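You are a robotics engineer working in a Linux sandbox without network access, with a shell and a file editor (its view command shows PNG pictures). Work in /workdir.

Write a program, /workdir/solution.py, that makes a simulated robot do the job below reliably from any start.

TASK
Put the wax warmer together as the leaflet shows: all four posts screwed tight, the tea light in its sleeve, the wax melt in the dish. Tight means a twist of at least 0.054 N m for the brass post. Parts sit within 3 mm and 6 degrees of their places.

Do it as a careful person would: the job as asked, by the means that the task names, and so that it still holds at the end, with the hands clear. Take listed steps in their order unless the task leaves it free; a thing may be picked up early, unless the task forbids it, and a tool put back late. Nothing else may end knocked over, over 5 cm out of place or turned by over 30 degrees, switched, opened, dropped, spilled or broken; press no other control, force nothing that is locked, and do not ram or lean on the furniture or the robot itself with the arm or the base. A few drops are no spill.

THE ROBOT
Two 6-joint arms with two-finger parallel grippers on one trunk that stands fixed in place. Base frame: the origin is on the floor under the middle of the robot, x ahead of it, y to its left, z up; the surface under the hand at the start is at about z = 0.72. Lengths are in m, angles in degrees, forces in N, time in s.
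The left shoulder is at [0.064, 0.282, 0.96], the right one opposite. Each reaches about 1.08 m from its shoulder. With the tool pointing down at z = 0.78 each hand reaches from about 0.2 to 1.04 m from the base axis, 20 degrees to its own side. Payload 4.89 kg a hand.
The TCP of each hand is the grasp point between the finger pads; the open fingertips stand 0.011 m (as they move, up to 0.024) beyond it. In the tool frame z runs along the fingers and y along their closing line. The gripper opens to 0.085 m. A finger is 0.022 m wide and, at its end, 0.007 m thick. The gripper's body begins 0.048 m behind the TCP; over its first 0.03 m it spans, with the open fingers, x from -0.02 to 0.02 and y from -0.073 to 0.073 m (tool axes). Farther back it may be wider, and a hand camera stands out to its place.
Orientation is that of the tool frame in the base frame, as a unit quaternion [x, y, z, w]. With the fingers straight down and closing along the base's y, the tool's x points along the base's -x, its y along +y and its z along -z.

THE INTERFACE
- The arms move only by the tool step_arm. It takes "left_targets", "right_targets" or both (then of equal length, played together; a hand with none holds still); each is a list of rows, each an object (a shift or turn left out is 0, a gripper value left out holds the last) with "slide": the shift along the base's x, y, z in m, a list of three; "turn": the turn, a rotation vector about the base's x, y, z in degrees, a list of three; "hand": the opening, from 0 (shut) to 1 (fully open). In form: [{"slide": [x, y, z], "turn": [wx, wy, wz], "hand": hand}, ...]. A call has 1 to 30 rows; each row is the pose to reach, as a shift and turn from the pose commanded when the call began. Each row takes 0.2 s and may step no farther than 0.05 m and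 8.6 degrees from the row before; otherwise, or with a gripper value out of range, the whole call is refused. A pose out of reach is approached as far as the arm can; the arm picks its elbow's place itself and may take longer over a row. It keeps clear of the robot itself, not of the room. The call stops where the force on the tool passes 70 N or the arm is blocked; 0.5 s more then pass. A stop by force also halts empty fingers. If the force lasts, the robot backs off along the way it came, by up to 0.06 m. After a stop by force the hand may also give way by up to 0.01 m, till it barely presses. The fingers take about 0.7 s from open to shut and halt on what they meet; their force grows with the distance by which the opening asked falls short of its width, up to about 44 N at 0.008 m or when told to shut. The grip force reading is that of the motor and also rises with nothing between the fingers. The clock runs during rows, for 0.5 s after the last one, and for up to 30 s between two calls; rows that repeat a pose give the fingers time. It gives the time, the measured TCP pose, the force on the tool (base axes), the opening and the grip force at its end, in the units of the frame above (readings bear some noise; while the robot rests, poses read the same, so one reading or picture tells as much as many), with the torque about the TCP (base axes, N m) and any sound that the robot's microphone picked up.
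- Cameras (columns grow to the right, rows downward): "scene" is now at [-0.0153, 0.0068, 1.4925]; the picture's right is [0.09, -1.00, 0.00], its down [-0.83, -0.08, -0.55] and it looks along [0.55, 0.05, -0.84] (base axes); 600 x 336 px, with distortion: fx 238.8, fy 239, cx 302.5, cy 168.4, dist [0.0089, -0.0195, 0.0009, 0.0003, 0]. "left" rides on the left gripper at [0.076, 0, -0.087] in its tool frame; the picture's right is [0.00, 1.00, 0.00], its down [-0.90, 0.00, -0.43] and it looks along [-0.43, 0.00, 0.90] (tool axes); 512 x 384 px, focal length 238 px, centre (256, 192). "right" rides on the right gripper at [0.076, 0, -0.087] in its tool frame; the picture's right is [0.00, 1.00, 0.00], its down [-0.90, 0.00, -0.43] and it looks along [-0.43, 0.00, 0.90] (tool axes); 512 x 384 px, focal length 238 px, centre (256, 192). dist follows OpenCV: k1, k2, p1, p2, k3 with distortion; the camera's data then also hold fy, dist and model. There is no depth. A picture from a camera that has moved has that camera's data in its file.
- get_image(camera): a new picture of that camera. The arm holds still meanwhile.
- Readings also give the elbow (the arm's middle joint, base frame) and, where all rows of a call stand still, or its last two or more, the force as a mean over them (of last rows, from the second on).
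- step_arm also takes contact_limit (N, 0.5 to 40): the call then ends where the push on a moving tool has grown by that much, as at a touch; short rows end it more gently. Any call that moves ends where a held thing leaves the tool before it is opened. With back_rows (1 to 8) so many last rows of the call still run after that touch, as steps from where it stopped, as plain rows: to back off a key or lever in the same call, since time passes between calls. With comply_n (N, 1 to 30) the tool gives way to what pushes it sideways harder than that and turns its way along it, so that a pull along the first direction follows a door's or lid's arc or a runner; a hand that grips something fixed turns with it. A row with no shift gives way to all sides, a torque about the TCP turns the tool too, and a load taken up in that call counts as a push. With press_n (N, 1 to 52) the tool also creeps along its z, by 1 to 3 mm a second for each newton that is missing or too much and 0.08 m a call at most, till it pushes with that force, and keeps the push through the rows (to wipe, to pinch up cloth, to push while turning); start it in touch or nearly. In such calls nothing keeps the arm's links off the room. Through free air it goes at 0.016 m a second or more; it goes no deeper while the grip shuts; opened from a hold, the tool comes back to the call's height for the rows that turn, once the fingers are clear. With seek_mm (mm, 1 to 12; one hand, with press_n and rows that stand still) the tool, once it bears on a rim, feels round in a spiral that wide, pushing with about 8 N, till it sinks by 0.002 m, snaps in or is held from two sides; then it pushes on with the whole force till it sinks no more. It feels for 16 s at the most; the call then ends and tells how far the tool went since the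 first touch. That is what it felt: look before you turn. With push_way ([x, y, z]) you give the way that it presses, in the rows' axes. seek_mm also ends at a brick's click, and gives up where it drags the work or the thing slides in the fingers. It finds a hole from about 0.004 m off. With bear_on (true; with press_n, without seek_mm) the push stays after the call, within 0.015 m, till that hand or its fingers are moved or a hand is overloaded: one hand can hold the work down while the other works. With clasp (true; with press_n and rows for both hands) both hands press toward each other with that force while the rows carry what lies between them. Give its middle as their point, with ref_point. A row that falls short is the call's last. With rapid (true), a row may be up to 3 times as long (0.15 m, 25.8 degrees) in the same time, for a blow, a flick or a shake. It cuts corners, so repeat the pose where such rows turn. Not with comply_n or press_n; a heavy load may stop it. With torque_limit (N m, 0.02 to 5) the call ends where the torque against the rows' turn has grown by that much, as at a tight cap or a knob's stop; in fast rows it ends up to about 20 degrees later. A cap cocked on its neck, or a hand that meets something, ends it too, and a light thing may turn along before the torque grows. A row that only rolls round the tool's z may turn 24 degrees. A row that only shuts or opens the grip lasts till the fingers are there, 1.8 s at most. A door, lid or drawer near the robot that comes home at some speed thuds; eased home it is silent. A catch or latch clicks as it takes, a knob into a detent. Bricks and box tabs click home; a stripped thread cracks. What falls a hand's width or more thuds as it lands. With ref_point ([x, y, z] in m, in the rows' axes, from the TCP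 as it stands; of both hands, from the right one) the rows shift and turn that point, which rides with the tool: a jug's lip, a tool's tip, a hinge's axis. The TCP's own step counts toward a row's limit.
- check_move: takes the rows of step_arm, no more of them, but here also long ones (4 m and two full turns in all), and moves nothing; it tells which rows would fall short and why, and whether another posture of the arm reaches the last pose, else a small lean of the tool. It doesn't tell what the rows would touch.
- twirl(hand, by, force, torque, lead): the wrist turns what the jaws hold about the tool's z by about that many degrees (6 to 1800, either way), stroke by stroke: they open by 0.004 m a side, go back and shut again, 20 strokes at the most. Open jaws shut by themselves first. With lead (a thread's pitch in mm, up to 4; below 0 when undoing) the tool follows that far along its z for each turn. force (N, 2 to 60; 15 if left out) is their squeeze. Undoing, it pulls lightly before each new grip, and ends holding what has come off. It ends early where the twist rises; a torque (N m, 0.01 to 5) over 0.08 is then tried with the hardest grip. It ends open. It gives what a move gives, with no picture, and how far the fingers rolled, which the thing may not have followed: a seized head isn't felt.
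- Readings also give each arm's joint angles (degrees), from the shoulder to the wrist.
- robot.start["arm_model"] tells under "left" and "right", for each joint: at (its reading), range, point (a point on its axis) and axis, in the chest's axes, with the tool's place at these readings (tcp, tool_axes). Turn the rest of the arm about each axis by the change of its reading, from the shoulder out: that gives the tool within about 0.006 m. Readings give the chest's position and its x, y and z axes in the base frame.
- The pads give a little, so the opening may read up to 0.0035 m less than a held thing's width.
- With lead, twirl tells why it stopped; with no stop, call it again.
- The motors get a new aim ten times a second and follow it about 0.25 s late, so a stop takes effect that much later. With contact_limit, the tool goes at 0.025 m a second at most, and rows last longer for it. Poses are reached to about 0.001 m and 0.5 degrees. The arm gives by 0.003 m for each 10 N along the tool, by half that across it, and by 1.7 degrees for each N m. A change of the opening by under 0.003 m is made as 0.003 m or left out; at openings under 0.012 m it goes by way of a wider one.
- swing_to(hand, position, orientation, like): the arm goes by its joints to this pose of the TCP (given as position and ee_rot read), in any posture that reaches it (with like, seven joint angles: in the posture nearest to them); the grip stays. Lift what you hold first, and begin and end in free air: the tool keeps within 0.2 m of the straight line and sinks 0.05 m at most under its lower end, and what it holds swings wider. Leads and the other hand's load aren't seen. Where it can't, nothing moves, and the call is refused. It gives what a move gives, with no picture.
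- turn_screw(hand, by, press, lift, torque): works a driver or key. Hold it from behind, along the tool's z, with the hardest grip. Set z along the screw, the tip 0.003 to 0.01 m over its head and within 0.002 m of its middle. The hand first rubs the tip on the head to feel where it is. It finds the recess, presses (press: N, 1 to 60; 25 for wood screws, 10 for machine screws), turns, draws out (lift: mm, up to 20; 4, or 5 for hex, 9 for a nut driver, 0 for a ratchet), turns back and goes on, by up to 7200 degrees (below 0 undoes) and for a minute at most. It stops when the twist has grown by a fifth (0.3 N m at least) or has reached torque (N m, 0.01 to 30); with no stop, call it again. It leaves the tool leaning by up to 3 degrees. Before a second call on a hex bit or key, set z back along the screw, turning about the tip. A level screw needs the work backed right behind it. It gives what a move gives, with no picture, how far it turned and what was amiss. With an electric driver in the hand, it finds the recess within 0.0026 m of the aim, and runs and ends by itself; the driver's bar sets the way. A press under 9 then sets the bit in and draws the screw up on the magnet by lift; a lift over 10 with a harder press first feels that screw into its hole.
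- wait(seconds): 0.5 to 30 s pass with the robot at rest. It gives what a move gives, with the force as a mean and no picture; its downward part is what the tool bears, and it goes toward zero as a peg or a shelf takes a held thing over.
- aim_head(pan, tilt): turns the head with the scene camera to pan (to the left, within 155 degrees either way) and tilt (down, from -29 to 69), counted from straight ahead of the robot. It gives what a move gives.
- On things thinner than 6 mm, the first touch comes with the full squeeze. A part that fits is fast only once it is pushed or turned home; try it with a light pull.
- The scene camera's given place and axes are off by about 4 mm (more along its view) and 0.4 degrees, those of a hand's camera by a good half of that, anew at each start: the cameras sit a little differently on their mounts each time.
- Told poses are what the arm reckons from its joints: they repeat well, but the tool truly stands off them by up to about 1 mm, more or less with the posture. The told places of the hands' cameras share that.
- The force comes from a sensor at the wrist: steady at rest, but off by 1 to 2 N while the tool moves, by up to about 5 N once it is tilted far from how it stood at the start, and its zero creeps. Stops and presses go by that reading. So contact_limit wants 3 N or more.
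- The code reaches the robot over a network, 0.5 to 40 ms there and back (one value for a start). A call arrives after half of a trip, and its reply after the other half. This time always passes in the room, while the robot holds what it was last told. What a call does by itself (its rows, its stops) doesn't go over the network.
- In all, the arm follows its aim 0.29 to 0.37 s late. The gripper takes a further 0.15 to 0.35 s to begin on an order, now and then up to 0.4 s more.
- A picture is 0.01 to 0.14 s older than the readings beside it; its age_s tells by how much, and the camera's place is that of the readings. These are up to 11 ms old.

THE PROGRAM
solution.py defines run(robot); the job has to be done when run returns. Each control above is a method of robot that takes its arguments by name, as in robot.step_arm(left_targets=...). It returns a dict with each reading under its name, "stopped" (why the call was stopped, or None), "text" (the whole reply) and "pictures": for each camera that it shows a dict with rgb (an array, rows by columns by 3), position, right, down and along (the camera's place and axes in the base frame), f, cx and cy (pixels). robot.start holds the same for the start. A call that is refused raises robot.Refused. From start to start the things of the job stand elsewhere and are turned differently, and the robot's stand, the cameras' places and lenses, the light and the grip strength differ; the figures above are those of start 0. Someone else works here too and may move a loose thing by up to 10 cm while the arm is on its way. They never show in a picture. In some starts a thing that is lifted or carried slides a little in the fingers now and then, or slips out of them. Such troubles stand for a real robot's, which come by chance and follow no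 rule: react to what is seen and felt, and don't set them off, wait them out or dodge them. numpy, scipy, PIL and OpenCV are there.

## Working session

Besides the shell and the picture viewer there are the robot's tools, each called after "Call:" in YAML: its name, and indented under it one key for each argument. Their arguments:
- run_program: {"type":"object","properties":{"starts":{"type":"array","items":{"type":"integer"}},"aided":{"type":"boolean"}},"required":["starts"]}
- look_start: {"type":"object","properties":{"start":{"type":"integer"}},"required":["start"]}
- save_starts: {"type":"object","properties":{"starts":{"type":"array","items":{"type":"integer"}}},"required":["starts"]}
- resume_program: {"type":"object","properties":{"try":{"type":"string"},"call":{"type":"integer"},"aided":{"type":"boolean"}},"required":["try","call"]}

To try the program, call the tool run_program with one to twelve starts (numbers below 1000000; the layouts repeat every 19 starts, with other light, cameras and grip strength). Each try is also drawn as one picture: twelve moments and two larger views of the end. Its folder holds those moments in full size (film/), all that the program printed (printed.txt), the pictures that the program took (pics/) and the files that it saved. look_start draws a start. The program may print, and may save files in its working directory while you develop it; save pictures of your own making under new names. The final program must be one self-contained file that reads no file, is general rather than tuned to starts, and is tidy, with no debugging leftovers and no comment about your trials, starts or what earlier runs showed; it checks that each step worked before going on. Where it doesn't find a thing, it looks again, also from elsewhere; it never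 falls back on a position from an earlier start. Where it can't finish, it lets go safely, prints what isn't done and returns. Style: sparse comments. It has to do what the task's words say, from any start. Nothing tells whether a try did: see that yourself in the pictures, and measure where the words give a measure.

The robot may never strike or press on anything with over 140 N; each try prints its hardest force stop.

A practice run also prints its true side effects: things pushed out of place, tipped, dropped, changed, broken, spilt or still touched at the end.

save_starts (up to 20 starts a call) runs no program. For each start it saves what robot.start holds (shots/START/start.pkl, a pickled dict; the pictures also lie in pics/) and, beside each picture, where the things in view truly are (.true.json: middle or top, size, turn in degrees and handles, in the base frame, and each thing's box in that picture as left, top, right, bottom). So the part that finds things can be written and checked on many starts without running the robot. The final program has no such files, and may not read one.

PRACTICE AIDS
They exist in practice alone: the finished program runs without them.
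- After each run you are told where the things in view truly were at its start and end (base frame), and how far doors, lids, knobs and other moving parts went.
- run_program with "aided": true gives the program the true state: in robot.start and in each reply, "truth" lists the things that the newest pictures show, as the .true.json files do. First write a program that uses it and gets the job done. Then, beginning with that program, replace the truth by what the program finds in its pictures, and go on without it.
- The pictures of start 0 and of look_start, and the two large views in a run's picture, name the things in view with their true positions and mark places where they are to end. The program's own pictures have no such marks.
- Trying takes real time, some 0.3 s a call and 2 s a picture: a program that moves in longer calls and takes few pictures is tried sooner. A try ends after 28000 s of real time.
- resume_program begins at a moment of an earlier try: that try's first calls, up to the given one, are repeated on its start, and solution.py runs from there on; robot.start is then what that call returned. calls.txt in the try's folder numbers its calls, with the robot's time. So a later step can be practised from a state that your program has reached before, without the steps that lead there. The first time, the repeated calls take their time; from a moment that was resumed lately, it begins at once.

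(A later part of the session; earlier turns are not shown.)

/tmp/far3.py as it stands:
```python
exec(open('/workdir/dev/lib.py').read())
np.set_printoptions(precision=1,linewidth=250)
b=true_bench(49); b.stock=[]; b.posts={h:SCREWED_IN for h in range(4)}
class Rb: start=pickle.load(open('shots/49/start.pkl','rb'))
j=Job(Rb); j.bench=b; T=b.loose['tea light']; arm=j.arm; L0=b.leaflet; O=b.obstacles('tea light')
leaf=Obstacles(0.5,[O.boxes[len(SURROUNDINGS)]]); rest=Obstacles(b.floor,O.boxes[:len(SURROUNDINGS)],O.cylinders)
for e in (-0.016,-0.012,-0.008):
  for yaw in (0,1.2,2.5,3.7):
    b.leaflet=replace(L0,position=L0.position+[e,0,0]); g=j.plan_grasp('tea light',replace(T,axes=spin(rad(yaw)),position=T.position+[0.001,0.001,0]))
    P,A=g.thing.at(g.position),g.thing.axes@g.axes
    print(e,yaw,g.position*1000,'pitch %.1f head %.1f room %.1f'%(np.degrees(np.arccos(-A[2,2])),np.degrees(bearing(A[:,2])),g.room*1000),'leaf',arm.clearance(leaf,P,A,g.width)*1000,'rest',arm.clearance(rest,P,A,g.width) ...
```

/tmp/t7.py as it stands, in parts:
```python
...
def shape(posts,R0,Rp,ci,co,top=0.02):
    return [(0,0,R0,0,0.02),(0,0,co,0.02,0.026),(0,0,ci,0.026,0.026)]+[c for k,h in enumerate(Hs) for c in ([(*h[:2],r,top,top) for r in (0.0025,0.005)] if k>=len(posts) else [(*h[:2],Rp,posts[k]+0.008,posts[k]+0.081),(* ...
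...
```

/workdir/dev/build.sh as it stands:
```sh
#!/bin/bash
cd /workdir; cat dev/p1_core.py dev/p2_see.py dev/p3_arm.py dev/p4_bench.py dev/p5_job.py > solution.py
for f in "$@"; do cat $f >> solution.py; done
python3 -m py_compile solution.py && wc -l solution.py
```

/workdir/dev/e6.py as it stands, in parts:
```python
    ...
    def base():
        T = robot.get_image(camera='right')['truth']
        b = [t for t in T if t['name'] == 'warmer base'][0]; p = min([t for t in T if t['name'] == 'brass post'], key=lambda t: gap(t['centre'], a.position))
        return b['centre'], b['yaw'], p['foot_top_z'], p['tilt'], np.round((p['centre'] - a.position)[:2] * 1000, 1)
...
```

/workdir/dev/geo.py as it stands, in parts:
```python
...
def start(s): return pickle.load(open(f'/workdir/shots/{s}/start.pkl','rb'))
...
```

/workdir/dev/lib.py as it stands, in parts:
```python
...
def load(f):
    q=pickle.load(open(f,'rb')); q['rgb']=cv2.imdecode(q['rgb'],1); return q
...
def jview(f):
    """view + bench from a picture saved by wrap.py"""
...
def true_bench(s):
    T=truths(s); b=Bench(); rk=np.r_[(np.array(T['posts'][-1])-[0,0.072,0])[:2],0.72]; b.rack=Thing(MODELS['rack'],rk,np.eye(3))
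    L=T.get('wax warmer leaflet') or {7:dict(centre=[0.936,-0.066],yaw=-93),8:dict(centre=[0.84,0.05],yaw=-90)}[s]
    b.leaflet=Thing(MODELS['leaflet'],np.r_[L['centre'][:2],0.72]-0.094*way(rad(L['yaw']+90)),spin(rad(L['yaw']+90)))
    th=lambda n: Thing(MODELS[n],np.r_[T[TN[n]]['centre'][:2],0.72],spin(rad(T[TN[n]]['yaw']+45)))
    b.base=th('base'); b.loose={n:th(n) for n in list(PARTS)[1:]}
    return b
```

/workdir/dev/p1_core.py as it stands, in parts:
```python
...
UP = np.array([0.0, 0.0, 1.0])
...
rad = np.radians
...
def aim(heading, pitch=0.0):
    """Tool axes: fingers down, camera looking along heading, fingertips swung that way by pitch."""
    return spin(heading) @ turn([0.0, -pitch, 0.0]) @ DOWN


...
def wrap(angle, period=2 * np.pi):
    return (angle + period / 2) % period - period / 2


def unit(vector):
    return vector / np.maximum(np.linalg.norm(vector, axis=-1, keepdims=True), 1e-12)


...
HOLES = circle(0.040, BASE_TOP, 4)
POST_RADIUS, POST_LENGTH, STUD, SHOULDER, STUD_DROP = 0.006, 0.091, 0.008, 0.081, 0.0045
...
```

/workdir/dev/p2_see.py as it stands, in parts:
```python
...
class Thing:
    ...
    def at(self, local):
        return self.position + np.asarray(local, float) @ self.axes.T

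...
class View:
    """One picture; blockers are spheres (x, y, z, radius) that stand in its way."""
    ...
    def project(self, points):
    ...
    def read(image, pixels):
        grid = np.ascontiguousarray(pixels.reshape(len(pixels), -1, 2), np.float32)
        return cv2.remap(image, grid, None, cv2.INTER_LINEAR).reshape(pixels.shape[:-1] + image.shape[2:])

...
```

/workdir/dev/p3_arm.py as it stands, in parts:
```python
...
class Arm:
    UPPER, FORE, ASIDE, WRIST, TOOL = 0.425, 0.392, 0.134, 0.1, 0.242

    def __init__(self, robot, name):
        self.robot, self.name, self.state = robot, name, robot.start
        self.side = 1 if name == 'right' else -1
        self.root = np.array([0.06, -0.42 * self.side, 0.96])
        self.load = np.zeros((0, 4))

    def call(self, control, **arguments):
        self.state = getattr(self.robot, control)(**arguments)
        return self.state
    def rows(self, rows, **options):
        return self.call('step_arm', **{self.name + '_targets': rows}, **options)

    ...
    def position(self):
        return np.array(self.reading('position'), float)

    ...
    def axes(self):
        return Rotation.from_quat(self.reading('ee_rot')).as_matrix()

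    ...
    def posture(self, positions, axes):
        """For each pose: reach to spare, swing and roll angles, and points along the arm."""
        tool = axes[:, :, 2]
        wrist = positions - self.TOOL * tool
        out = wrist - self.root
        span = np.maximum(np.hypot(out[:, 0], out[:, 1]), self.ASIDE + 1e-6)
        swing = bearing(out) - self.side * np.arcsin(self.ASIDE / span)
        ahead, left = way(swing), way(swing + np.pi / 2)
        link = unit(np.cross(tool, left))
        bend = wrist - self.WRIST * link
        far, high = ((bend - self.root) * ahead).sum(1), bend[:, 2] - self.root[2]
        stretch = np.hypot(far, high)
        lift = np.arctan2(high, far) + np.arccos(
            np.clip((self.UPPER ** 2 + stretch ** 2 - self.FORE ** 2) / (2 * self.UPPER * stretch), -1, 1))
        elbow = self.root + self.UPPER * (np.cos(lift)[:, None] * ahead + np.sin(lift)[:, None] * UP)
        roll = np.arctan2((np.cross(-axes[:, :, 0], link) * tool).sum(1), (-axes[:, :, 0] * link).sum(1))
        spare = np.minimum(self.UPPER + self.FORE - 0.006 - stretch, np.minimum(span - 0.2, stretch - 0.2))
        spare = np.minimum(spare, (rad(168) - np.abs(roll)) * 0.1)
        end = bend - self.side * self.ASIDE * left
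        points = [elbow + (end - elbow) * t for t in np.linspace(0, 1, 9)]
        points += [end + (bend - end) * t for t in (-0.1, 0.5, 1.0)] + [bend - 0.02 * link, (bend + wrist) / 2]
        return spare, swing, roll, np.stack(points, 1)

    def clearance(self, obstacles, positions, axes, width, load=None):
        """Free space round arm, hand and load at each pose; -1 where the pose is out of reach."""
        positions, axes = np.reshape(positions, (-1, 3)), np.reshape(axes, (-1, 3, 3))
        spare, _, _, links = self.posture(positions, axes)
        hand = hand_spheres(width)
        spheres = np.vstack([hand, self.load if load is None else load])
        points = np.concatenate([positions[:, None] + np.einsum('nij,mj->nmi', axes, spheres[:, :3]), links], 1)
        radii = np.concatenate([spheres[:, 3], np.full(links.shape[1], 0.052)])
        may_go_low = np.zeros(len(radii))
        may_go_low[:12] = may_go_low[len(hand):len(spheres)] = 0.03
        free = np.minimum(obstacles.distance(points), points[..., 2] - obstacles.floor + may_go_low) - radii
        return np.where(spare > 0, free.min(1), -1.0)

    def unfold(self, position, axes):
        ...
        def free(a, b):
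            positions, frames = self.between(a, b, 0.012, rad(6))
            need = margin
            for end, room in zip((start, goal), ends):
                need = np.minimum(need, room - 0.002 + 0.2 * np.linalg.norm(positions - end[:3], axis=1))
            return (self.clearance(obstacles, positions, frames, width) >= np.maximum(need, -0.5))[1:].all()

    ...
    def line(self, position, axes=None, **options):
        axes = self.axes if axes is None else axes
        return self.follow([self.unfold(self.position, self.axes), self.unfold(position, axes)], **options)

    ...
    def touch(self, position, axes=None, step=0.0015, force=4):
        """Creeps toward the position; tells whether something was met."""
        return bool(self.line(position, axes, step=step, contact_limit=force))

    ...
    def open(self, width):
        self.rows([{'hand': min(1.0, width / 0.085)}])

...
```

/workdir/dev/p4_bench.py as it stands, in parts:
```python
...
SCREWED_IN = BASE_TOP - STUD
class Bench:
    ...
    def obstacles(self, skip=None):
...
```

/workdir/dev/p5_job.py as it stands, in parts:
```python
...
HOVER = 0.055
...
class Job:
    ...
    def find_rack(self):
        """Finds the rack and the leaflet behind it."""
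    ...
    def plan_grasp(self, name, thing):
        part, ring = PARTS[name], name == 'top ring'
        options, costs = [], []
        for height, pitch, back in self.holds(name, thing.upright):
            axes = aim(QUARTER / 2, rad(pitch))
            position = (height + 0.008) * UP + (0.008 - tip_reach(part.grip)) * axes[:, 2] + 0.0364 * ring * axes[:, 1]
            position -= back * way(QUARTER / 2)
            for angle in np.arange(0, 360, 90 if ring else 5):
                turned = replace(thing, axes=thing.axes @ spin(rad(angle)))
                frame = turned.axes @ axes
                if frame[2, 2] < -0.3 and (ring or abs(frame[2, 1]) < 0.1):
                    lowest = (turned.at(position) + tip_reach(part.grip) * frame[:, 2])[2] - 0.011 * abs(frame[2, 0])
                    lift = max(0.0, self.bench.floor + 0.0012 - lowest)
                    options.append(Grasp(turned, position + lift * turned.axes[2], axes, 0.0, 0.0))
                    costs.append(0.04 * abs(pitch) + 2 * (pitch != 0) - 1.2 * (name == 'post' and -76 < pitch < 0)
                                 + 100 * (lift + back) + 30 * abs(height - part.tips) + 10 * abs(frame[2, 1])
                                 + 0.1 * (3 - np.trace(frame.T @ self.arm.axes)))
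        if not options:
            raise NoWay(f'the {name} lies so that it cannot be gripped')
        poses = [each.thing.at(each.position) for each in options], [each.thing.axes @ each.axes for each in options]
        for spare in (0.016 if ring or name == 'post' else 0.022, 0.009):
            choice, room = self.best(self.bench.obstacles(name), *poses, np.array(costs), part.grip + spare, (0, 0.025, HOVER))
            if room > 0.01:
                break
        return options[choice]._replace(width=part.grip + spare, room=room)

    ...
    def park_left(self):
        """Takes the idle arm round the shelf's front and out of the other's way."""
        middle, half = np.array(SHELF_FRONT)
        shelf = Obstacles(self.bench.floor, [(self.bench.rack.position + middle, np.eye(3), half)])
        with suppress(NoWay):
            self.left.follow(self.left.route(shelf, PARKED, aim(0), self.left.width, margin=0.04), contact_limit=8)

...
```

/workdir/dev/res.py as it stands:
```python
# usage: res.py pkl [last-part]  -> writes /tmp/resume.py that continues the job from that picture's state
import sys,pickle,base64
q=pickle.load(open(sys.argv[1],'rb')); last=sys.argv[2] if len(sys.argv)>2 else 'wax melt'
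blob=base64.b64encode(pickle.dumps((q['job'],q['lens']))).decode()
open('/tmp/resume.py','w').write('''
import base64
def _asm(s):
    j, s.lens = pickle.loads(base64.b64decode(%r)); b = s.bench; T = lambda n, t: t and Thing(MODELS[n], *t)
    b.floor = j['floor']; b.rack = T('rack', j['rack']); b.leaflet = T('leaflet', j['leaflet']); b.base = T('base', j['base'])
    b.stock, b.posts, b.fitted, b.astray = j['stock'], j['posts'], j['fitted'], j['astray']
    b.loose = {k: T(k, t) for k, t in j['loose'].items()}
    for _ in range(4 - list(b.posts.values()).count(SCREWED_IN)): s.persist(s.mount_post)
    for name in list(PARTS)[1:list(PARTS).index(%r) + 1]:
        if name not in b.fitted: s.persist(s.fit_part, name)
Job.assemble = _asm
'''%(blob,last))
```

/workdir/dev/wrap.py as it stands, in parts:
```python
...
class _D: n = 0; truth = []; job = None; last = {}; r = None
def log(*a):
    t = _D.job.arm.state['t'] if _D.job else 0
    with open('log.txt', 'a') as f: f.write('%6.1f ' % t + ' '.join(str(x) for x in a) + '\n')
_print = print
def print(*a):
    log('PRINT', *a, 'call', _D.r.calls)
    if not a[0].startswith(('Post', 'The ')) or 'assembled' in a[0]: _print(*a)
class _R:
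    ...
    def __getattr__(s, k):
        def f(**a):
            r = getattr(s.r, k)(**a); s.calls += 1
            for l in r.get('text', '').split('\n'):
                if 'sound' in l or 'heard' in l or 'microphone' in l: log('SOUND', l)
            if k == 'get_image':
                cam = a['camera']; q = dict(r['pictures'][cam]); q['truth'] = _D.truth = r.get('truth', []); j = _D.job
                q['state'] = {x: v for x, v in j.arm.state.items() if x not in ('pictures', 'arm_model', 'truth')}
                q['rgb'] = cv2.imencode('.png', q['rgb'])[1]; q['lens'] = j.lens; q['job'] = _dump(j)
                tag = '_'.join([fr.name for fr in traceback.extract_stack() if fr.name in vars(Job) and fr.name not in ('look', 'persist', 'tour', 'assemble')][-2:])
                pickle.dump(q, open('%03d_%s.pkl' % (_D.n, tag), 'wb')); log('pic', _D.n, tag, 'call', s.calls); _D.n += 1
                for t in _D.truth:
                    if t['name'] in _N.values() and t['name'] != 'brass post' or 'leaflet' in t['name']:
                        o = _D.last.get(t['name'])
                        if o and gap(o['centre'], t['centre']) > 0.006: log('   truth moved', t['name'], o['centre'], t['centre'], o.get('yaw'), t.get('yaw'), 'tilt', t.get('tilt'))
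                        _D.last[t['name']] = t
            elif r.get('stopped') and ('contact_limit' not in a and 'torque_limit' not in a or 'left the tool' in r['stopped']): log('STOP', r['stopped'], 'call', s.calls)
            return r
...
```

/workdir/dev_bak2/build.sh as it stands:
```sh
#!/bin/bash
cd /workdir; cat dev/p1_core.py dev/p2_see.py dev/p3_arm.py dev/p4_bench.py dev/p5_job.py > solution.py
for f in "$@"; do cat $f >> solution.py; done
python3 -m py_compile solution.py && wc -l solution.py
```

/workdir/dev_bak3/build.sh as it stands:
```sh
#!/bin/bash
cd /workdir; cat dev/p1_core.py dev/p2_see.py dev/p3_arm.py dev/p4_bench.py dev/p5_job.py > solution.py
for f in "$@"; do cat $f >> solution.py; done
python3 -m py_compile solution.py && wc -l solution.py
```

```bash
cd /workdir && cat runs/026_start49/log.txt | cut -c1-190
```

```text
 503.0 pic 0 fit_part_locate call 2
 503.0 survey wax melt 0.84 [ 0.3  0.6 -1. ] ; dish 0.66 [ 0.8  0.5 -1.1] ; top ring 0.97 [ 1.1  0.5 -0.6] ; sleeve 0.46 [ 1.4  1.2 -1. ] ; tea light 0.42 [ 2.   2.9 -1. ]  
 503.0 make_room False 
 503.0 best room -0.007 tool [ 5.  3. -8.] heading 30 
 503.0 best room -0.001 tool [ 6.  3. -8.] heading 25 
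 503.0 plan_grasp tea light at [-13.5 -13.5  26.1] pitch 40 w 0.047 room -0.001 
 507.7 pic 1 pick_sight_again call 4
 507.7 sight tea light s0.85 [714.8 394.1 718.8] tilt 0.0 err [ 1.8  1.1 -1.2] true tilt 0 
 507.7 sight_again tea light s0.85 [714.8 394.1 718.8] tilt 0.0 err [ 1.8  1.1 -1.2] true tilt 0 
 515.8 touch (False, array([0.4, 2.4, 9.6]), [-0.2, -0.3, 0.0], 0.0473) 
 517.1 STOP stopped in row 2 (right hand): the arm was blocked (forearm on something outside); the commanded pose is now the measured one call 11
 519.7 PRINT Trouble: the arm falls short. call 12
 528.3 pic 2 fit_part_locate call 17
 528.3    truth moved wax warmer leaflet [0.792, 0.144, 0.848] [0.794, 0.136, 0.848] -88.0 -88.0 tilt 0
 528.3 survey wax melt 0.85 [-0.2  1.  -1. ] ; dish 0.62 [ 0.7  0.8 -1.1] ; top ring 0.95 [ 1.   0.7 -0.6] ; sleeve 0.51 [ 1.7  1.2 -1. ]  
 533.3 pic 3 inspect_close_views call 19
 535.7 pic 4 inspect_close_views call 21
 538.0 pic 5 inspect_close_views call 23
 538.0 make_out 3 views tea light s0.72 [713.7 394.8 719.2] tilt 0.0 err [ 0.7  1.8 -0.8] true tilt 0 
 538.0 best room -0.008 tool [ 5.  3. -8.] heading 34 
 538.0 best room -0.002 tool [ 5.  3. -8.] heading 29 
 538.0 plan_grasp tea light at [-13.2 -13.2  26.5] pitch 38 w 0.047 room -0.002 
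 538.0 make_room False 
 538.0 best room -0.008 tool [ 5.  3. -8.] heading 34 
 538.0 best room -0.002 tool [ 5.  3. -8.] heading 29 
 538.0 plan_grasp tea light at [-13.2 -13.2  26.5] pitch 38 w 0.047 room -0.002 
 544.5 pic 6 pick_sight_again call 25
 544.5 sight_again tea light s0.72 [713.7 394.8 719.2] tilt 0.0 err [ 0.7  1.8 -0.8] true tilt 0 
 551.1 touch (False, array([-0. , -0.4, -0.2]), [0.1, 0.9, -0.4], 0.0473) 
 557.2 close (0.0377, 41.0) 
 559.1 pick tea light 
 559.1 best room 0.033 tool [ 5.  4. -8.] heading 40 
 568.9 touch (True, array([-0.5, -0. ,  6.2]), [-0.7, 0.8, 0.6], 0.0377) 
 572.1 set_down () 
 575.2 pic 7 fit_part_locate call 40
 575.2    truth moved tea light [0.713, 0.393, 0.728] [0.429, 0.259, 0.728] -89.0 -78.0 tilt 0
 575.2 survey wax melt 0.78 [ 0.5  1.1 -1. ] ; dish 0.69 [ 1.   1.2 -1.1] ; top ring 0.96 [ 1.2  1.1 -0.6] ; sleeve 0.47 [ 1.4  1.8 -1. ]  
 582.1 pic 8 inspect_close_views call 43
 586.1 pic 9 inspect_close_views call 45
 590.0 pic 10 inspect_close_views call 47
 590.0 make_out 3 views tea light s0.82 [428.8 259.7 719.3] tilt 0.0 err [-0.2  0.7 -0.7] true tilt 0 
 590.0 best room 0.041 tool [ -0.  -0. -10.] heading -7 
 590.0 plan_grasp tea light at [ 0.   0.  29.5] pitch 0 w 0.060 room 0.041 
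 590.0 make_room False 
 590.0 best room 0.041 tool [ -0.  -0. -10.] heading -7 
 590.0 plan_grasp tea light at [ 0.   0.  29.5] pitch 0 w 0.060 room 0.041 
 597.6 pic 11 pick_sight_again call 49
 597.6 sight_again tea light s0.82 [428.8 259.7 719.3] tilt 0.0 err [-0.2  0.7 -0.7] true tilt 0 
 605.5 touch (False, array([-0.2, -0. , -0.5]), [0.1, 0.0, 0.1], 0.0605) 
 611.5 close (0.0379, 41.1) 
 613.4 pick tea light 
 613.4 best room 0.001 tool [  0.  -0. -10.] heading -20 
 617.3 pic 12 place_sight_warmer call 61
 617.3    truth moved tea light [0.429, 0.259, 0.728] [0.559, 0.133, 0.856] -78.0 -91.0 tilt 0
 617.3 sight base s0.79 [545.2 138.5 718.7] tilt 0.0 err [ 0.2  0.5 -1.3] true tilt 0 yaw 0 
 627.8 touch (False, array([-0.1,  0.2, -0.4]), [0.1, 0.1, 0.7], 0.0379) 
 635.2 touch (True, array([0.2, 0.1, 5.3]), [0.0, 0.3, 1.2], 0.0379) 
 639.4 place None 
 641.2 pic 13 fit_part_locate call 74
 641.2    truth moved tea light [0.559, 0.133, 0.856] [0.545, 0.139, 0.748] -91.0 -93.0 tilt 0
 641.2 survey wax melt 0.77 [ 0.4  0.9 -1. ] ; dish 0.67 [ 0.7  0.7 -1.1] ; top ring 0.95 [ 1.1  0.4 -0.6] ; sleeve 0.45 [ 1.8  1.  -1. ]  
 647.1 pic 14 inspect_close_views call 76
 651.1 pic 15 inspect_close_views call 78
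 655.0 pic 16 inspect_close_views call 80
 655.0 in_seat tea light s1.00 [544.5 139.3 739.9] tilt 1.7 err [-0.3  0.2 -0.1] true tilt 0 
 655.0 PRINT The tea light is in its place, 1.5 mm off. call 80
 655.0 PRINT The wax warmer is assembled. call 80
```

```bash
cd /workdir && ls runs/026_start49 | head -30; sed -n 268,278p runs/026_start49/calls.txt | cut -c1-400; python3 - <<'E'
exec(open('/workdir/dev/lib.py').read())
np.set_printoptions(precision=3)
for f,off in (('001',[0.0004,0.0024,0.0096]),('006',[0,0,0])):
    v,b=jview(glob.glob(f'runs/026_start49/{f}*')[0])
    class Rb: start=v.q['state']
    arm=Arm(Rb,'right'); P=arm.position-HOVER*UP+off; A=arm.axes
    sp,sw,ro,L=arm.posture(P[None],A[None]); L=L[0]
    print(f,P,'spare',sp,'elbow model',arm.posture(arm.position[None],A[None])[3][0,0],'true',v.q['state']['right_elbow'],v.q['state']['right_joint angles'])
    print(L)
    tops=b.base.at(HOLES*[1,1,0]+(SCREWED_IN+POST_LENGTH)*UP); print(tops)
    seg=np.vstack([np.linspace(L[0],L[8],200),np.linspace(L[9],L[11],100)])
    for t in tops:
        d=np.linalg.norm(seg-t,axis=1); print(d[:200].min().round(4),d[:200].argmin(),d[200:].min().round(4),d[200:].argmin())
E
```

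```text
000_fit_part_locate.pkl
001_pick_sight_again.pkl
002_fit_part_locate.pkl
003_inspect_close_views.pkl
004_inspect_close_views.pkl
005_inspect_close_views.pkl
006_pick_sight_again.pkl
007_fit_part_locate.pkl
008_inspect_close_views.pkl
009_inspect_close_views.pkl
010_inspect_close_views.pkl
011_pick_sight_again.pkl
012_place_sight_warmer.pkl
013_fit_part_locate.pkl
014_inspect_close_views.pkl
015_inspect_close_views.pkl
016_inspect_close_views.pkl
calls.txt
film
film.png
log.txt
pics
printed.txt
solution.py
268 509.0 s step_arm
269 510.3 s step_arm
270 511.6 s step_arm
271 512.9 s step_arm
272 515.8 s step_arm
273 517.1 s step_arm
274 518.2 s step_arm
275 519.7 s step_arm
276 521.2 s wait
277 522.5 s step_arm
278 525.2 s step_arm
001 [0.699 0.39  0.755] spare [0.001] elbow model [ 0.345 -0.109  1.012] true [0.3401, -0.1039, 1.0121] [47.5, 82.9, 0.0, 20.0, 140.7, 104.1, 17.9]
[[ 0.347 -0.106  0.97 ]
 [ 0.379 -0.071  0.958]
 [ 0.411 -0.036  0.947]
 [ 0.443 -0.001  0.936]
 [ 0.475  0.034  0.924]
 [ 0.507  0.07   0.913]
 [ 0.539  0.105  0.902]
 [ 0.572  0.14   0.89 ]
 [ 0.604  0.175  0.879]
 [ 0.614  0.166  0.879]
 [ 0.554  0.22   0.879]
 [ 0.505  0.266  0.879]
 [ 0.494  0.254  0.867]
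 [ 0.532  0.295  0.91 ]]
[[0.561 0.102 0.822]
 [0.581 0.155 0.822]
 [0.528 0.175 0.822]
 [0.508 0.122 0.822]]
0.0769 165 0.1006 0
0.0626 191 0.0646 11
0.0874 180 0.0767 46
0.0868 155 0.1184 32
006 [0.697 0.386 0.745] spare [0.004] elbow model [ 0.349 -0.114  1.021] true [0.3441, -0.1091, 1.021] [46.7, 81.7, 0.0, 21.1, 138.8, 100.7, 14.1]
[[ 0.351 -0.111  0.982]
 [ 0.384 -0.077  0.969]
 [ 0.416 -0.042  0.956]
 [ 0.449 -0.008  0.943]
 [ 0.481  0.026  0.931]
 [ 0.513  0.061  0.918]
 [ 0.546  0.095  0.905]
 [ 0.578  0.129  0.892]
 [ 0.611  0.164  0.879]
 [ 0.621  0.155  0.879]
 [ 0.562  0.21   0.879]
 [ 0.513  0.256  0.879]
 [ 0.502  0.244  0.867]
 [ 0.541  0.285  0.908]]
[[0.561 0.102 0.822]
 [0.581 0.155 0.822]
 [0.528 0.175 0.822]
 [0.508 0.122 0.822]]
0.0763 168 0.0976 5
0.0643 193 0.0633 19
0.096 183 0.0752 55
0.0937 157 0.116 40
```

```bash
cd /workdir && cat > solution.py <<'E'
import numpy as np, pickle
def run(robot):
    print(robot.start['text'])
    r=robot.aim_head(pan=15,tilt=50)
    p=robot.get_image(camera='scene')
    pickle.dump((r,p),open('a.pkl','wb'))
    r=robot.step_arm(right_targets=[{'slide':[0,0,z]} for z in (0.01,0.02,0.03,0.03,0.03)])
    print(r['text'])
E
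```

```text
(no output)
```

Call:
resume_program:
  try: "026_start49"
  call: 272
  aided: true

```text
start 49: the program ran to its end; ended at 519 s after 3 calls; force stops 0; side effects: none; picture: runs/027_start49/film.png
truly, at the start (base frame, m): warmer base middle [0.546, 0.136, 0.733], turned -110.0 degrees; tea light middle [0.713, 0.393, 0.728], turned -89.0 degrees; amber glass sleeve middle [0.514, 0.345, 0.743], turned -94.0 degrees; top ring middle [0.568, -0.02, 0.727], turned -86.0 degrees; melt dish middle [0.428, -0.146, 0.732], turned -114.0 degrees; wax melt middle [0.412, -0.06, 0.73], turned 147.0 degrees; brass post middle [0.64, 0.387, 0.769], turned -90.0 degrees; brass post middle [0.64, 0.339, 0.769], turned -90.0 degrees; brass post middle [0.64, 0.291, 0.769], turned -90.0 degrees; brass post middle [0.64, 0.243, 0.769], turned -90.0 degrees; wax warmer leaflet middle [0.792, 0.144, 0.848], turned -88.0 degrees; lid middle [0.58, 0.753, 0.929], turned -90.0 degrees; pigment jar middle [0.58, 0.753, 0.884], turned -90.0 degrees; wax melt box middle [0.425, -0.285, 0.736], turned -88.0 degrees; address label middle [0.618, -0.365, 0.795], turned -90.0 degrees; cedar candle tin middle [0.51, -0.36, 0.741], turned -90.0 degrees
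truly, at the end (base frame, m): warmer base middle [0.545, 0.138, 0.733], turned -111.0 degrees; tea light middle [0.713, 0.393, 0.728], turned -89.0 degrees; amber glass sleeve middle [0.514, 0.345, 0.743], turned -94.0 degrees; top ring middle [0.568, -0.02, 0.727], turned -86.0 degrees; wax melt middle [0.412, -0.06, 0.73], turned 147.0 degrees; brass post middle [0.508, 0.122, 0.778], turned -107.0 degrees; brass post middle [0.529, 0.175, 0.778], turned -131.0 degrees; brass post middle [0.561, 0.102, 0.778], turned -112.0 degrees; brass post middle [0.582, 0.154, 0.778], turned -102.0 degrees; wax warmer leaflet middle [0.792, 0.142, 0.848], turned -88.0 degrees; pigment jar middle [0.58, 0.753, 0.884], turned -90.0 degrees; lid middle [0.58, 0.753, 0.929], turned -90.0 degrees
t: 515.8
left_position: [0.4523, 0.411, 1.1318]
left_ee_rot: [0.011, 1.0, 0.002, -0.003]
left_ft_force: [2.1, -1.3, 0.6]
left_mean force: [1.95, -1.3, 0.32]
left_moment: [0.08, 0.11, -0.12]
left_gripper_width: 0.0852
left_finger_force: 0.1
left_joint angles: [-18.4, -16.5, 0.0, 105.5, 88.7, 90.3, -19.6]
left_elbow: [-0.0519, 0.375, 1.368]
right_position: [0.6977, 0.3883, 0.7543]
right_ee_rot: [-0.207, 0.915, 0.075, 0.337]
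right_ft_force: [-0.2, -0.3, 0.0]
right_mean force: [-0.28, 0.31, -0.3]
right_moment: [0.05, -0.03, -0.01]
right_gripper_width: 0.0473
right_finger_force: 0.1
right_joint angles: [47.5, 87.7, 0.0, 17.3, 143.2, 104.1, 17.1]
right_elbow: [0.3421, -0.1019, 0.9771]
right joints allow a turn about the tool's z of: [150.0, -190.0]
the right forearm leant on something, up to 32 N
chest position: [-0.0006, -0.0001, 0.9601]
chest axes: [[1.0, 0.0, 0.0006], [0.0, 1.0, 0.0], [-0.0006, 0.0, 1.0]]
head pan, tilt: [13.4, 54.2]
hardest press of base, trunk or arm so far: 32 N
stops so far: 1, the hardest at 88 N
t: 518.6
left_position: [0.4527, 0.4112, 1.1316]
left_ee_rot: [0.009, 1.0, 0.001, -0.003]
left_ft_force: [0.2, -0.3, 0.5]
left_mean force: [0.28, -0.29, 0.52]
left_moment: [0.04, 0.02, -0.01]
left_gripper_width: 0.0852
left_finger_force: 0.0
left_joint angles: [-18.5, -16.6, 0.0, 105.6, 88.7, 90.2, -19.5]
left_elbow: [-0.053, 0.375, 1.3668]
right_position: [0.6979, 0.3861, 0.7748]
right_ee_rot: [-0.207, 0.917, 0.073, 0.333]
right_ft_force: [0.2, -0.1, -1.2]
right_mean force: [0.03, 0.22, -1.0]
right_moment: [0.07, -0.09, -0.04]
right_gripper_width: 0.0473
right_finger_force: 0.0
right_joint angles: [47.5, 84.9, 0.0, 19.7, 142.2, 104.2, 17.2]
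right_elbow: [0.3408, -0.103, 0.9981]
right joints allow a turn about the tool's z of: [150.0, -190.0]
the right forearm leant on something, up to 31 N
chest position: [-0.0001, -0.0001, 0.9601]
chest axes: [[1.0, 0.0, 0.0], [0.0, 1.0, 0.0], [0.0, 0.0, 1.0]]
head pan, tilt: [14.9, 50.0]
hardest press of base, trunk or arm so far: 32 N
stops so far: 1, the hardest at 88 N
```

```bash
cd /workdir && python3 - <<'E'
exec(open('/workdir/dev/lib.py').read())
r,p=pickle.load(open('runs/027_start49/a.pkl','rb')); q=p['pictures']['scene']; v=View(q)
class Rb: start=r
arm=Arm(Rb,'right'); L=arm.posture(arm.position[None],arm.axes[None])[3][0]
s=4; im=cv2.resize(np.ascontiguousarray(q['rgb'][...,::-1]),None,fx=s,fy=s,interpolation=cv2.INTER_CUBIC)
for c in L:
    d=unit(c-v.position); a=unit(np.cross(d,UP)); b_=np.cross(d,a)
    t=np.linspace(0,6.283,40)[:,None]; px=(v.project(c+0.052*(np.cos(t)*a+np.sin(t)*b_))+.5)*s
    cv2.polylines(im,[px.astype(np.int32)],True,(0,255,0),1,cv2.LINE_AA)
cv2.imwrite('/tmp/a.png',im[250:1150,800:2000])
E
grep -l "leant\|hardest press" runs/*/printed.txt | head
```

```text
runs/027_start49/printed.txt
```

View /tmp/a.png

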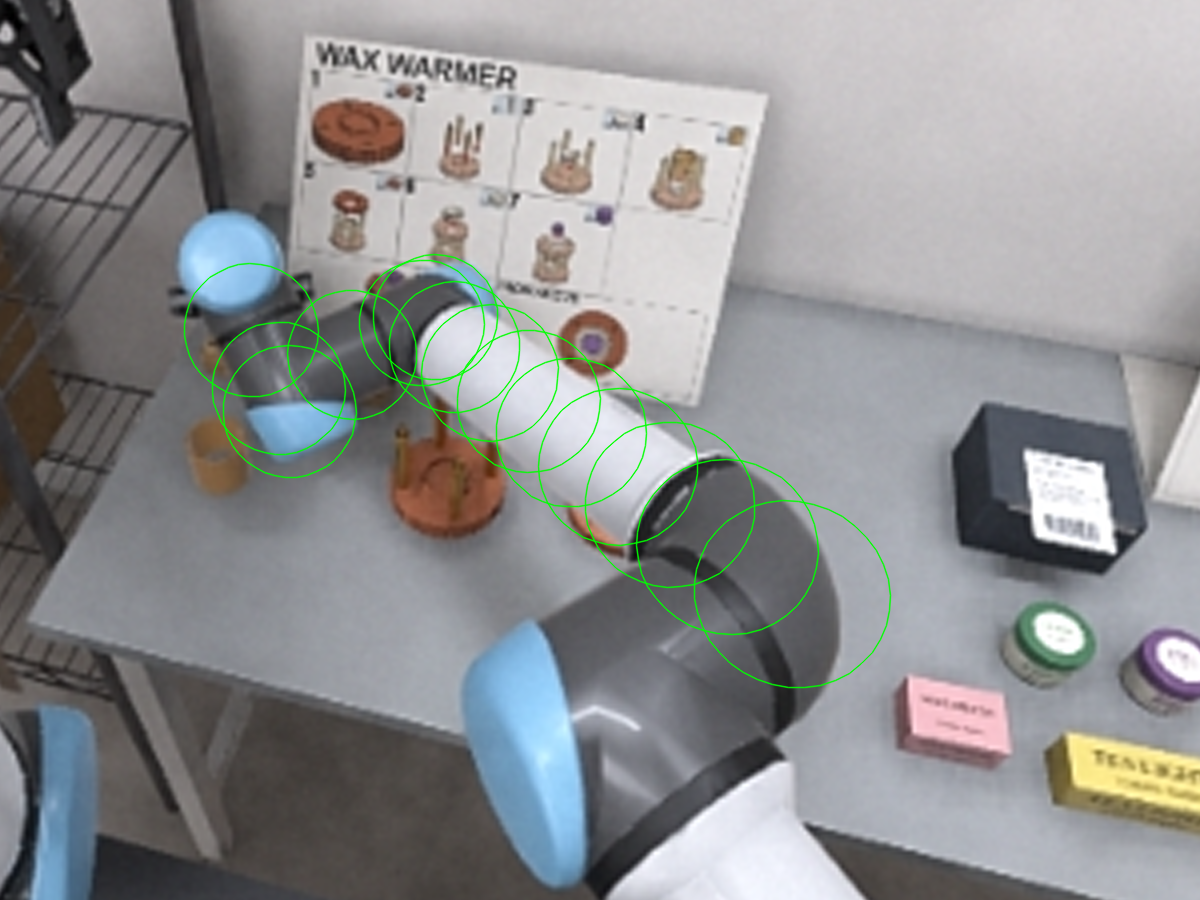

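```bash
cd /workdir && python3 - <<'E'
def sub(p,a,b,n=1):
    s=open(p).read(); assert s.count(a)>=1,(p,a); assert n==0 or s.count(a)==n,(p,a,s.count(a)); open(p,'w').write(s.replace(a,b))
sub('dev/wrap.py',"if 'sound' in l or 'heard' in l or 'microphone' in l: log('SOUND', l)","if 'sound' in l or 'heard' in l or 'microphone' in l or 'leant' in l or 'rubbed' in l: log('SOUND', l)\n                elif ':' not in l and 'pics' not in l and l[:25] not in _D.last: _D.last[l[:25]] = 1; log('TEXT', l)")
E
python3 - <<'E'
exec(open('/workdir/dev/lib.py').read())
np.set_printoptions(precision=3)
res=[]
for s in range(19):
    b=true_bench(s); O=b.obstacles(); O.floor=0.5
    class Rb: start=pickle.load(open(f'shots/{s}/start.pkl','rb'))
    arm=Arm(Rb,'right')
    G=[(x,y,h) for x in np.arange(0.5,0.8,0.02) for y in np.arange(-0.3,0.3,0.03) for h in range(-20,70,10)]
    P=np.array([[x,y,0.87] for x,y,h in G]); A=np.array([aim(rad(h),rad(88)) for x,y,h in G])
    c=arm.clearance(O,P,A,0.0); L=arm.posture(P,A)[3]
    ok=(L[:,8:,0].min(1)>b.rack.position[0]-0.315+0.04)
    k=np.argmax(c*ok); res.append((round(c[k],3),s,G[k]))
print(sorted(res)[::-1][:4])
E
```

```text
[(np.float64(0.036), 8, (np.float64(0.6600000000000001), np.float64(0.2399999999999995), -10)), (np.float64(0.036), 3, (np.float64(0.6200000000000001), np.float64(0.2699999999999994), 0)), (np.float64(0.027), 16, (np.float64(0.7000000000000002), np.float64(0.17999999999999955), 50)), (np.float64(0.027), 9, (np.float64(0.6000000000000001), np.float64(0.2699999999999994), 20))]
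```

```bash
cd /workdir && cat > /tmp/exp.py <<'E'

def _asm(s):
    s.left.line(np.r_[s.left.position[:2], 1.13], step=0.04); s.find_rack(); s.park_left()
    arm = s.arm
    for xy, h, p, z0 in (((0.62, 0.27), 0, 88, 0.905), ((0.60, 0.27), 0, 75, 0.845)):
        ax = aim(rad(h), rad(p))
        arm.line(np.r_[0.55, 0.1, 1.0], ax); arm.line(np.r_[xy, 0.97], ax); arm.line(np.r_[xy, z0], ax, step=0.01)
        for k in range(25):
            r = arm.rows([{'slide': [0, 0, -0.002]}] * 2)
            if 'leant' in r['text'] or r['stopped']:
                L = arm.posture(arm.position[None], arm.axes[None])[3][0]
                _print(p, k, arm.position * 1000, [l for l in r['text'].split('\n') if 'leant' in l], 'end', L[8] * 1000, 'bend', L[11] * 1000, L[13] * 1000); break
        s.robot.get_image(camera='scene')
        arm.line(np.r_[xy, 0.97], ax)
Job.assemble = _asm
E
dev/build.sh dev/wrap.py /tmp/exp.py
```

```text
1508 solution.py
```

Call:
run_program:
  starts: [3]
  aided: true

```text
start 3: the program ran to its end; ended at 73 s after 47 calls; force stops 0; side effects: none; picture: runs/028_start3/film.png
truly, at the start (base frame, m): warmer base middle [0.475, 0.048, 0.733], turned 87.0 degrees; tea light middle [0.588, 0.142, 0.728], turned 49.0 degrees; amber glass sleeve middle [0.749, 0.313, 0.743], turned -121.0 degrees; top ring middle [0.516, -0.155, 0.727], turned 19.0 degrees; melt dish middle [0.598, 0.039, 0.732], turned 49.0 degrees; wax melt middle [0.367, -0.155, 0.73], turned 6.0 degrees; brass post middle [0.64, 0.287, 0.769], turned -90.0 degrees; brass post middle [0.64, 0.239, 0.769], turned -90.0 degrees; brass post middle [0.64, 0.191, 0.769], turned -90.0 degrees; brass post middle [0.64, 0.143, 0.769], turned -90.0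 degrees; wax warmer leaflet middle [0.797, 0.015, 0.848], turned -91.0 degrees; wax melt box middle [0.425, -0.385, 0.736], turned -88.0 degrees; address label middle [0.618, -0.465, 0.795], turned -90.0 degrees; cedar candle tin middle [0.51, -0.46, 0.741], turned -90.0 degrees; lid middle [0.58, 0.653, 0.929], turned -90.0 degrees; label feeder middle [0.656, -0.465, 0.757], turned -90.0 degrees
truly, at the end (base frame, m): warmer base middle [0.475, 0.048, 0.733], turned 87.0 degrees; tea light middle [0.588, 0.142, 0.728], turned 49.0 degrees; amber glass sleeve middle [0.749, 0.313, 0.743], turned -121.0 degrees; top ring middle [0.516, -0.155, 0.727], turned 19.0 degrees; melt dish middle [0.598, 0.039, 0.732], turned 49.0 degrees; brass post middle [0.64, 0.287, 0.769], turned -90.0 degrees; brass post middle [0.64, 0.239, 0.769], turned -90.0 degrees; brass post middle [0.64, 0.191, 0.769], turned -90.0 degrees; brass post middle [0.64, 0.143, 0.769], turned -90.0 degrees; wax warmer leaflet middle [0.797, 0.015, 0.848], turned -91.0 degrees; lid middle [0.58, 0.653, 0.929], turned -90.0 degrees; pigment jar middle [0.58, 0.653, 0.884], turned -90.0 degrees
88 14 [620.2 269.7 876.9] ['the right forearm leant on something, up to 10 N'] end [484.8 187.7 785.3] bend [375.  264.5 785.3] [376.6 266.9 835.2]
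75 15 [599.8 270.3 813.9] ['the right forearm leant on something, up to 10 N'] end [452.8 159.3 786. ] bend [341.9 234.5 786. ] [354.  252.3 831.2]
The wax warmer is assembled.
```

```bash
cd /workdir && python3 - <<'E'
def sub(p,a,b,n=1):
    s=open(p).read(); assert s.count(a)>=1,(p,a); assert n==0 or s.count(a)==n,(p,a,s.count(a)); open(p,'w').write(s.replace(a,b))
A='dev/p3_arm.py'
sub(A,"""    UPPER, FORE, ASIDE, WRIST, TOOL = 0.425, 0.392, 0.134, 0.1, 0.242
""","""    UPPER, FORE, ASIDE, WRIST, TOOL = 0.425, 0.392, 0.134, 0.1, 0.242
    LINK_RADII = np.repeat([0.067, 0.052], [15, 4])
""")
sub(A,"""        points = [elbow + (end - elbow) * t for t in np.linspace(0, 1, 9)]
        points += [end + (bend - end) * t for t in (-0.1, 0.5, 1.0)] + [bend - 0.02 * link, (bend + wrist) / 2]
""","""        points = [elbow + (end - elbow) * t for t in np.linspace(0, 1, 15)]
        points += [(end + bend) / 2, bend, bend - 0.02 * link, (bend + wrist) / 2]
""")
sub(A,"""        radii = np.concatenate([spheres[:, 3], np.full(links.shape[1], 0.052)])
""","""        radii = np.concatenate([spheres[:, 3], self.LINK_RADII])
""")
sub(A,"""        return np.where(spare > 0, free.min(1), -1.0)
""","""        free[:, len(spheres):] *= np.where(free[:, len(spheres):] < 0, 5, 1)
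        return np.where(spare > 0, free.min(1), -1.0)
""")
sub(A,'''"""Free space round arm, hand and load at each pose; -1 where the pose is out of reach."""''',
'''"""Free space round arm, hand and load at each pose, -1 out of reach; a link's overlap counts five times."""''')
sub(A,"return bool(self.line(position, axes, step=step, contact_limit=force))","return bool(self.line(position, axes, step=step, contact_limit=force)) or 'leant on' in self.state['text']")
E
sed -i 's/for e in (-0.016,-0.012,-0.008)/for e in (-0.005,0.002,0.01)/' /tmp/far3.py; sed -i 's/leaf=Obstacles(0.5,\[O.boxes\[len(SURROUNDINGS)\]\])/m,a,h=O.boxes[len(SURROUNDINGS)]; leaf=Obstacles(0.5,[(m+0.008*a[:,0],a,h)])/' /tmp/far3.py; python3 /tmp/far3.py
```

```text
-0.005 0 [-12.9 -12.9  26.9] pitch 35.0 head 30.0 room -17.0 leaf [-4.7] rest [5.]
-0.005 1.2 [-12.9 -12.9  26.9] pitch 35.0 head 31.2 room -18.0 leaf [-5.7] rest [4.8]
-0.005 2.5 [-12.9 -12.9  26.9] pitch 35.0 head 32.5 room -19.1 leaf [-6.7] rest [4.7]
-0.005 3.7 [-12.9 -12.9  26.9] pitch 35.0 head 33.7 room -20.0 leaf [-7.7] rest [4.7]
0.002 0 [-12.9 -12.9  26.9] pitch 35.0 head 30.0 room -10.9 leaf [-4.7] rest [5.]
0.002 1.2 [-12.9 -12.9  26.9] pitch 35.0 head 31.2 room -11.9 leaf [-5.7] rest [4.8]
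0.002 2.5 [-12.9 -12.9  26.9] pitch 35.0 head 32.5 room -13.0 leaf [-6.7] rest [4.7]
0.002 3.7 [-12.9 -12.9  26.9] pitch 35.0 head 33.7 room -14.0 leaf [-7.7] rest [4.7]
0.01 0 [-12.9 -12.9  26.9] pitch 35.0 head 30.0 room -4.0 leaf [-4.7] rest [5.]
0.01 1.2 [-12.9 -12.9  26.9] pitch 35.0 head 31.2 room -5.0 leaf [-5.7] rest [4.8]
0.01 2.5 [-12.9 -12.9  26.9] pitch 35.0 head 32.5 room -6.1 leaf [-6.7] rest [4.7]
0.01 3.7 [-12.9 -12.9  26.9] pitch 35.0 head 33.7 room -7.1 leaf [-7.7] rest [4.7]
```

```bash
cd /workdir && python3 - <<'E'
def sub(p,a,b,n=1):
    s=open(p).read(); assert s.count(a)>=1,(p,a); assert n==0 or s.count(a)==n,(p,a,s.count(a)); open(p,'w').write(s.replace(a,b))
sub('dev/p3_arm.py',"self.FORE - 0.006 - stretch","self.FORE - 0.004 - stretch")
sub('dev/p5_job.py',"for angle in np.arange(0, 360, 90 if ring else 5):","for angle in np.arange(0, 360, 90 if ring else 2 if back else 5):")
E
python3 /tmp/far3.py; python3 dev/res.py runs/022_start49/018*.pkl 'tea light' && dev/build.sh dev/wrap.py /tmp/resume.py
```

```text
-0.005 0 [-12.9 -12.9  26.9] pitch 35.0 head 27.0 room -14.5 leaf [-2.8] rest [5.8]
-0.005 1.2 [-12.9 -12.9  26.9] pitch 35.0 head 28.2 room -15.5 leaf [-3.4] rest [5.5]
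-0.005 2.5 [-12.9 -12.9  26.9] pitch 35.0 head 27.5 room -14.9 leaf [-3.1] rest [5.7]
-0.005 3.7 [-12.9 -12.9  26.9] pitch 35.0 head 28.7 room -15.9 leaf [-3.7] rest [5.4]
0.002 0 [-12.9 -12.9  26.9] pitch 35.0 head 27.0 room -8.5 leaf [-2.8] rest [5.8]
0.002 1.2 [-12.9 -12.9  26.9] pitch 35.0 head 28.2 room -9.4 leaf [-3.4] rest [5.5]
0.002 2.5 [-12.9 -12.9  26.9] pitch 35.0 head 27.5 room -8.9 leaf [-3.1] rest [5.7]
0.002 3.7 [-12.9 -12.9  26.9] pitch 35.0 head 28.7 room -9.9 leaf [-3.7] rest [5.4]
0.01 0 [-12.9 -12.9  26.9] pitch 35.0 head 27.0 room -2.1 leaf [-2.8] rest [5.8]
0.01 1.2 [-12.9 -12.9  26.9] pitch 35.0 head 28.2 room -2.7 leaf [-3.4] rest [5.5]
0.01 2.5 [-12.9 -12.9  26.9] pitch 35.0 head 27.5 room -2.3 leaf [-3.1] rest [5.7]
0.01 3.7 [-12.9 -12.9  26.9] pitch 35.0 head 28.7 room -3.0 leaf [-3.7] rest [5.4]
1506 solution.py
```

Call:
resume_program:
  try: "022_start49"
  call: 263
  aided: true

```text
start 49: the program ran to its end; ended at 617 s after 56 calls; force stops 0; side effects: none; picture: runs/029_start49/film.png
truly, at the start (base frame, m): warmer base middle [0.546, 0.136, 0.733], turned -110.0 degrees; tea light middle [0.713, 0.393, 0.728], turned -89.0 degrees; amber glass sleeve middle [0.514, 0.345, 0.743], turned -94.0 degrees; top ring middle [0.568, -0.02, 0.727], turned -86.0 degrees; melt dish middle [0.428, -0.146, 0.732], turned -114.0 degrees; wax melt middle [0.412, -0.06, 0.73], turned 147.0 degrees; brass post middle [0.64, 0.387, 0.769], turned -90.0 degrees; brass post middle [0.64, 0.339, 0.769], turned -90.0 degrees; brass post middle [0.64, 0.291, 0.769], turned -90.0 degrees; brass post middle [0.64, 0.243, 0.769], turned -90.0 degrees; wax warmer leaflet middle [0.792, 0.144, 0.848], turned -88.0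 degrees; lid middle [0.58, 0.753, 0.929], turned -90.0 degrees; pigment jar middle [0.58, 0.753, 0.884], turned -90.0 degrees; wax melt box middle [0.425, -0.285, 0.736], turned -88.0 degrees; address label middle [0.618, -0.365, 0.795], turned -90.0 degrees; cedar candle tin middle [0.51, -0.36, 0.741], turned -90.0 degrees
truly, at the end (base frame, m): warmer base middle [0.545, 0.139, 0.733], turned -111.0 degrees; tea light middle [0.545, 0.138, 0.748], turned -104.0 degrees; amber glass sleeve middle [0.514, 0.345, 0.743], turned -94.0 degrees; top ring middle [0.568, -0.02, 0.727], turned -86.0 degrees; melt dish middle [0.428, -0.146, 0.732], turned -114.0 degrees; wax melt middle [0.412, -0.06, 0.73], turned 147.0 degrees; brass post middle [0.508, 0.122, 0.778], turned -106.0 degrees; brass post middle [0.529, 0.175, 0.778], turned -131.0 degrees; brass post middle [0.561, 0.102, 0.778], turned -111.0 degrees; brass post middle [0.581, 0.155, 0.778], turned -102.0 degrees; wax warmer leaflet middle [0.793, 0.139, 0.848], turned -88.0 degrees; lid middle [0.58, 0.753, 0.929], turned -90.0 degrees; pigment jar middle [0.58, 0.753, 0.884], turned -90.0 degrees
The wax warmer is assembled.
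```

```bash
cd /workdir && cat runs/029_start49/log.txt | cut -c1-170 | head -30
```

```text
 503.0 TEXT taken
 503.0 pic 0 fit_part_locate call 2
 503.0 survey wax melt 0.84 [ 0.8  0.6 -1. ] ; dish 0.66 [ 1.   0.5 -1.1] ; top ring 0.97 [ 1.3  0.4 -0.6] ; sleeve 0.43 [ 2.   1.2 -1. ] ; tea light 0.45 [ 2.2  2.7 -1. 
 503.0 make_room False 
 503.0 best room -0.007 tool [ 5.  3. -8.] heading 33 
 503.0 best room -0.002 tool [ 5.  3. -8.] heading 29 
 503.0 plan_grasp tea light at [-12.9 -12.9  26.9] pitch 35 w 0.047 room -0.002 
 507.8 pic 1 pick_sight_again call 4
 507.8 sight tea light s0.82 [714.  394.  718.8] tilt 0.0 err [ 1.   1.  -1.2] true tilt 0 
 507.8 sight_again tea light s0.82 [714.  394.  718.8] tilt 0.0 err [ 1.   1.  -1.2] true tilt 0 
 513.3 touch (False, array([-0.4,  0.2,  0.2]), [-0.4, 0.9, 0.0], 0.0473) 
 518.5 close (0.0377, 42.1) 
 520.6 pick tea light 
 520.6 best room 0.035 tool [ 4.  4. -8.] heading 40 
 530.5 touch (True, array([0. , 0.7, 5.9]), [-0.5, 0.2, 0.8], 0.0377) 
 533.7 set_down () 
 536.8 pic 2 fit_part_locate call 18
 536.8    truth moved tea light [0.713, 0.393, 0.728] [0.429, 0.26, 0.728] -89.0 -78.0 tilt 0
 536.8 survey wax melt 0.87 [ 0.4  1.  -1. ] ; dish 0.65 [ 1.1  0.9 -1.1] ; top ring 0.95 [ 1.3  0.6 -0.6] ; sleeve 0.42 [ 2.1  1.2 -1. ]  
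 543.8 pic 3 inspect_close_views call 21
 547.8 pic 4 inspect_close_views call 23
 551.7 pic 5 inspect_close_views call 25
 551.7 make_out 3 views tea light s0.76 [428.8 260.7 720.1] tilt 2.2 err [0.1 0.7 0.1] true tilt 0 
 551.7 best room 0.042 tool [ -0.  -0. -10.] heading 5 
 551.7 plan_grasp tea light at [ 0.   0.  29.5] pitch 0 w 0.060 room 0.042 
 551.7 make_room False 
 551.7 best room 0.042 tool [ -0.  -0. -10.] heading 5 
 551.7 plan_grasp tea light at [ 0.   0.  29.5] pitch 0 w 0.060 room 0.042 
 559.3 pic 6 pick_sight_again call 27
 559.3 sight_again tea light s0.76 [428.8 260.7 720.1] tilt 2.2 err [0.1 0.7 0.1] true tilt 0 
```

```bash
cd /workdir && dev/build.sh dev/wrap.py
```

```text
1495 solution.py
```

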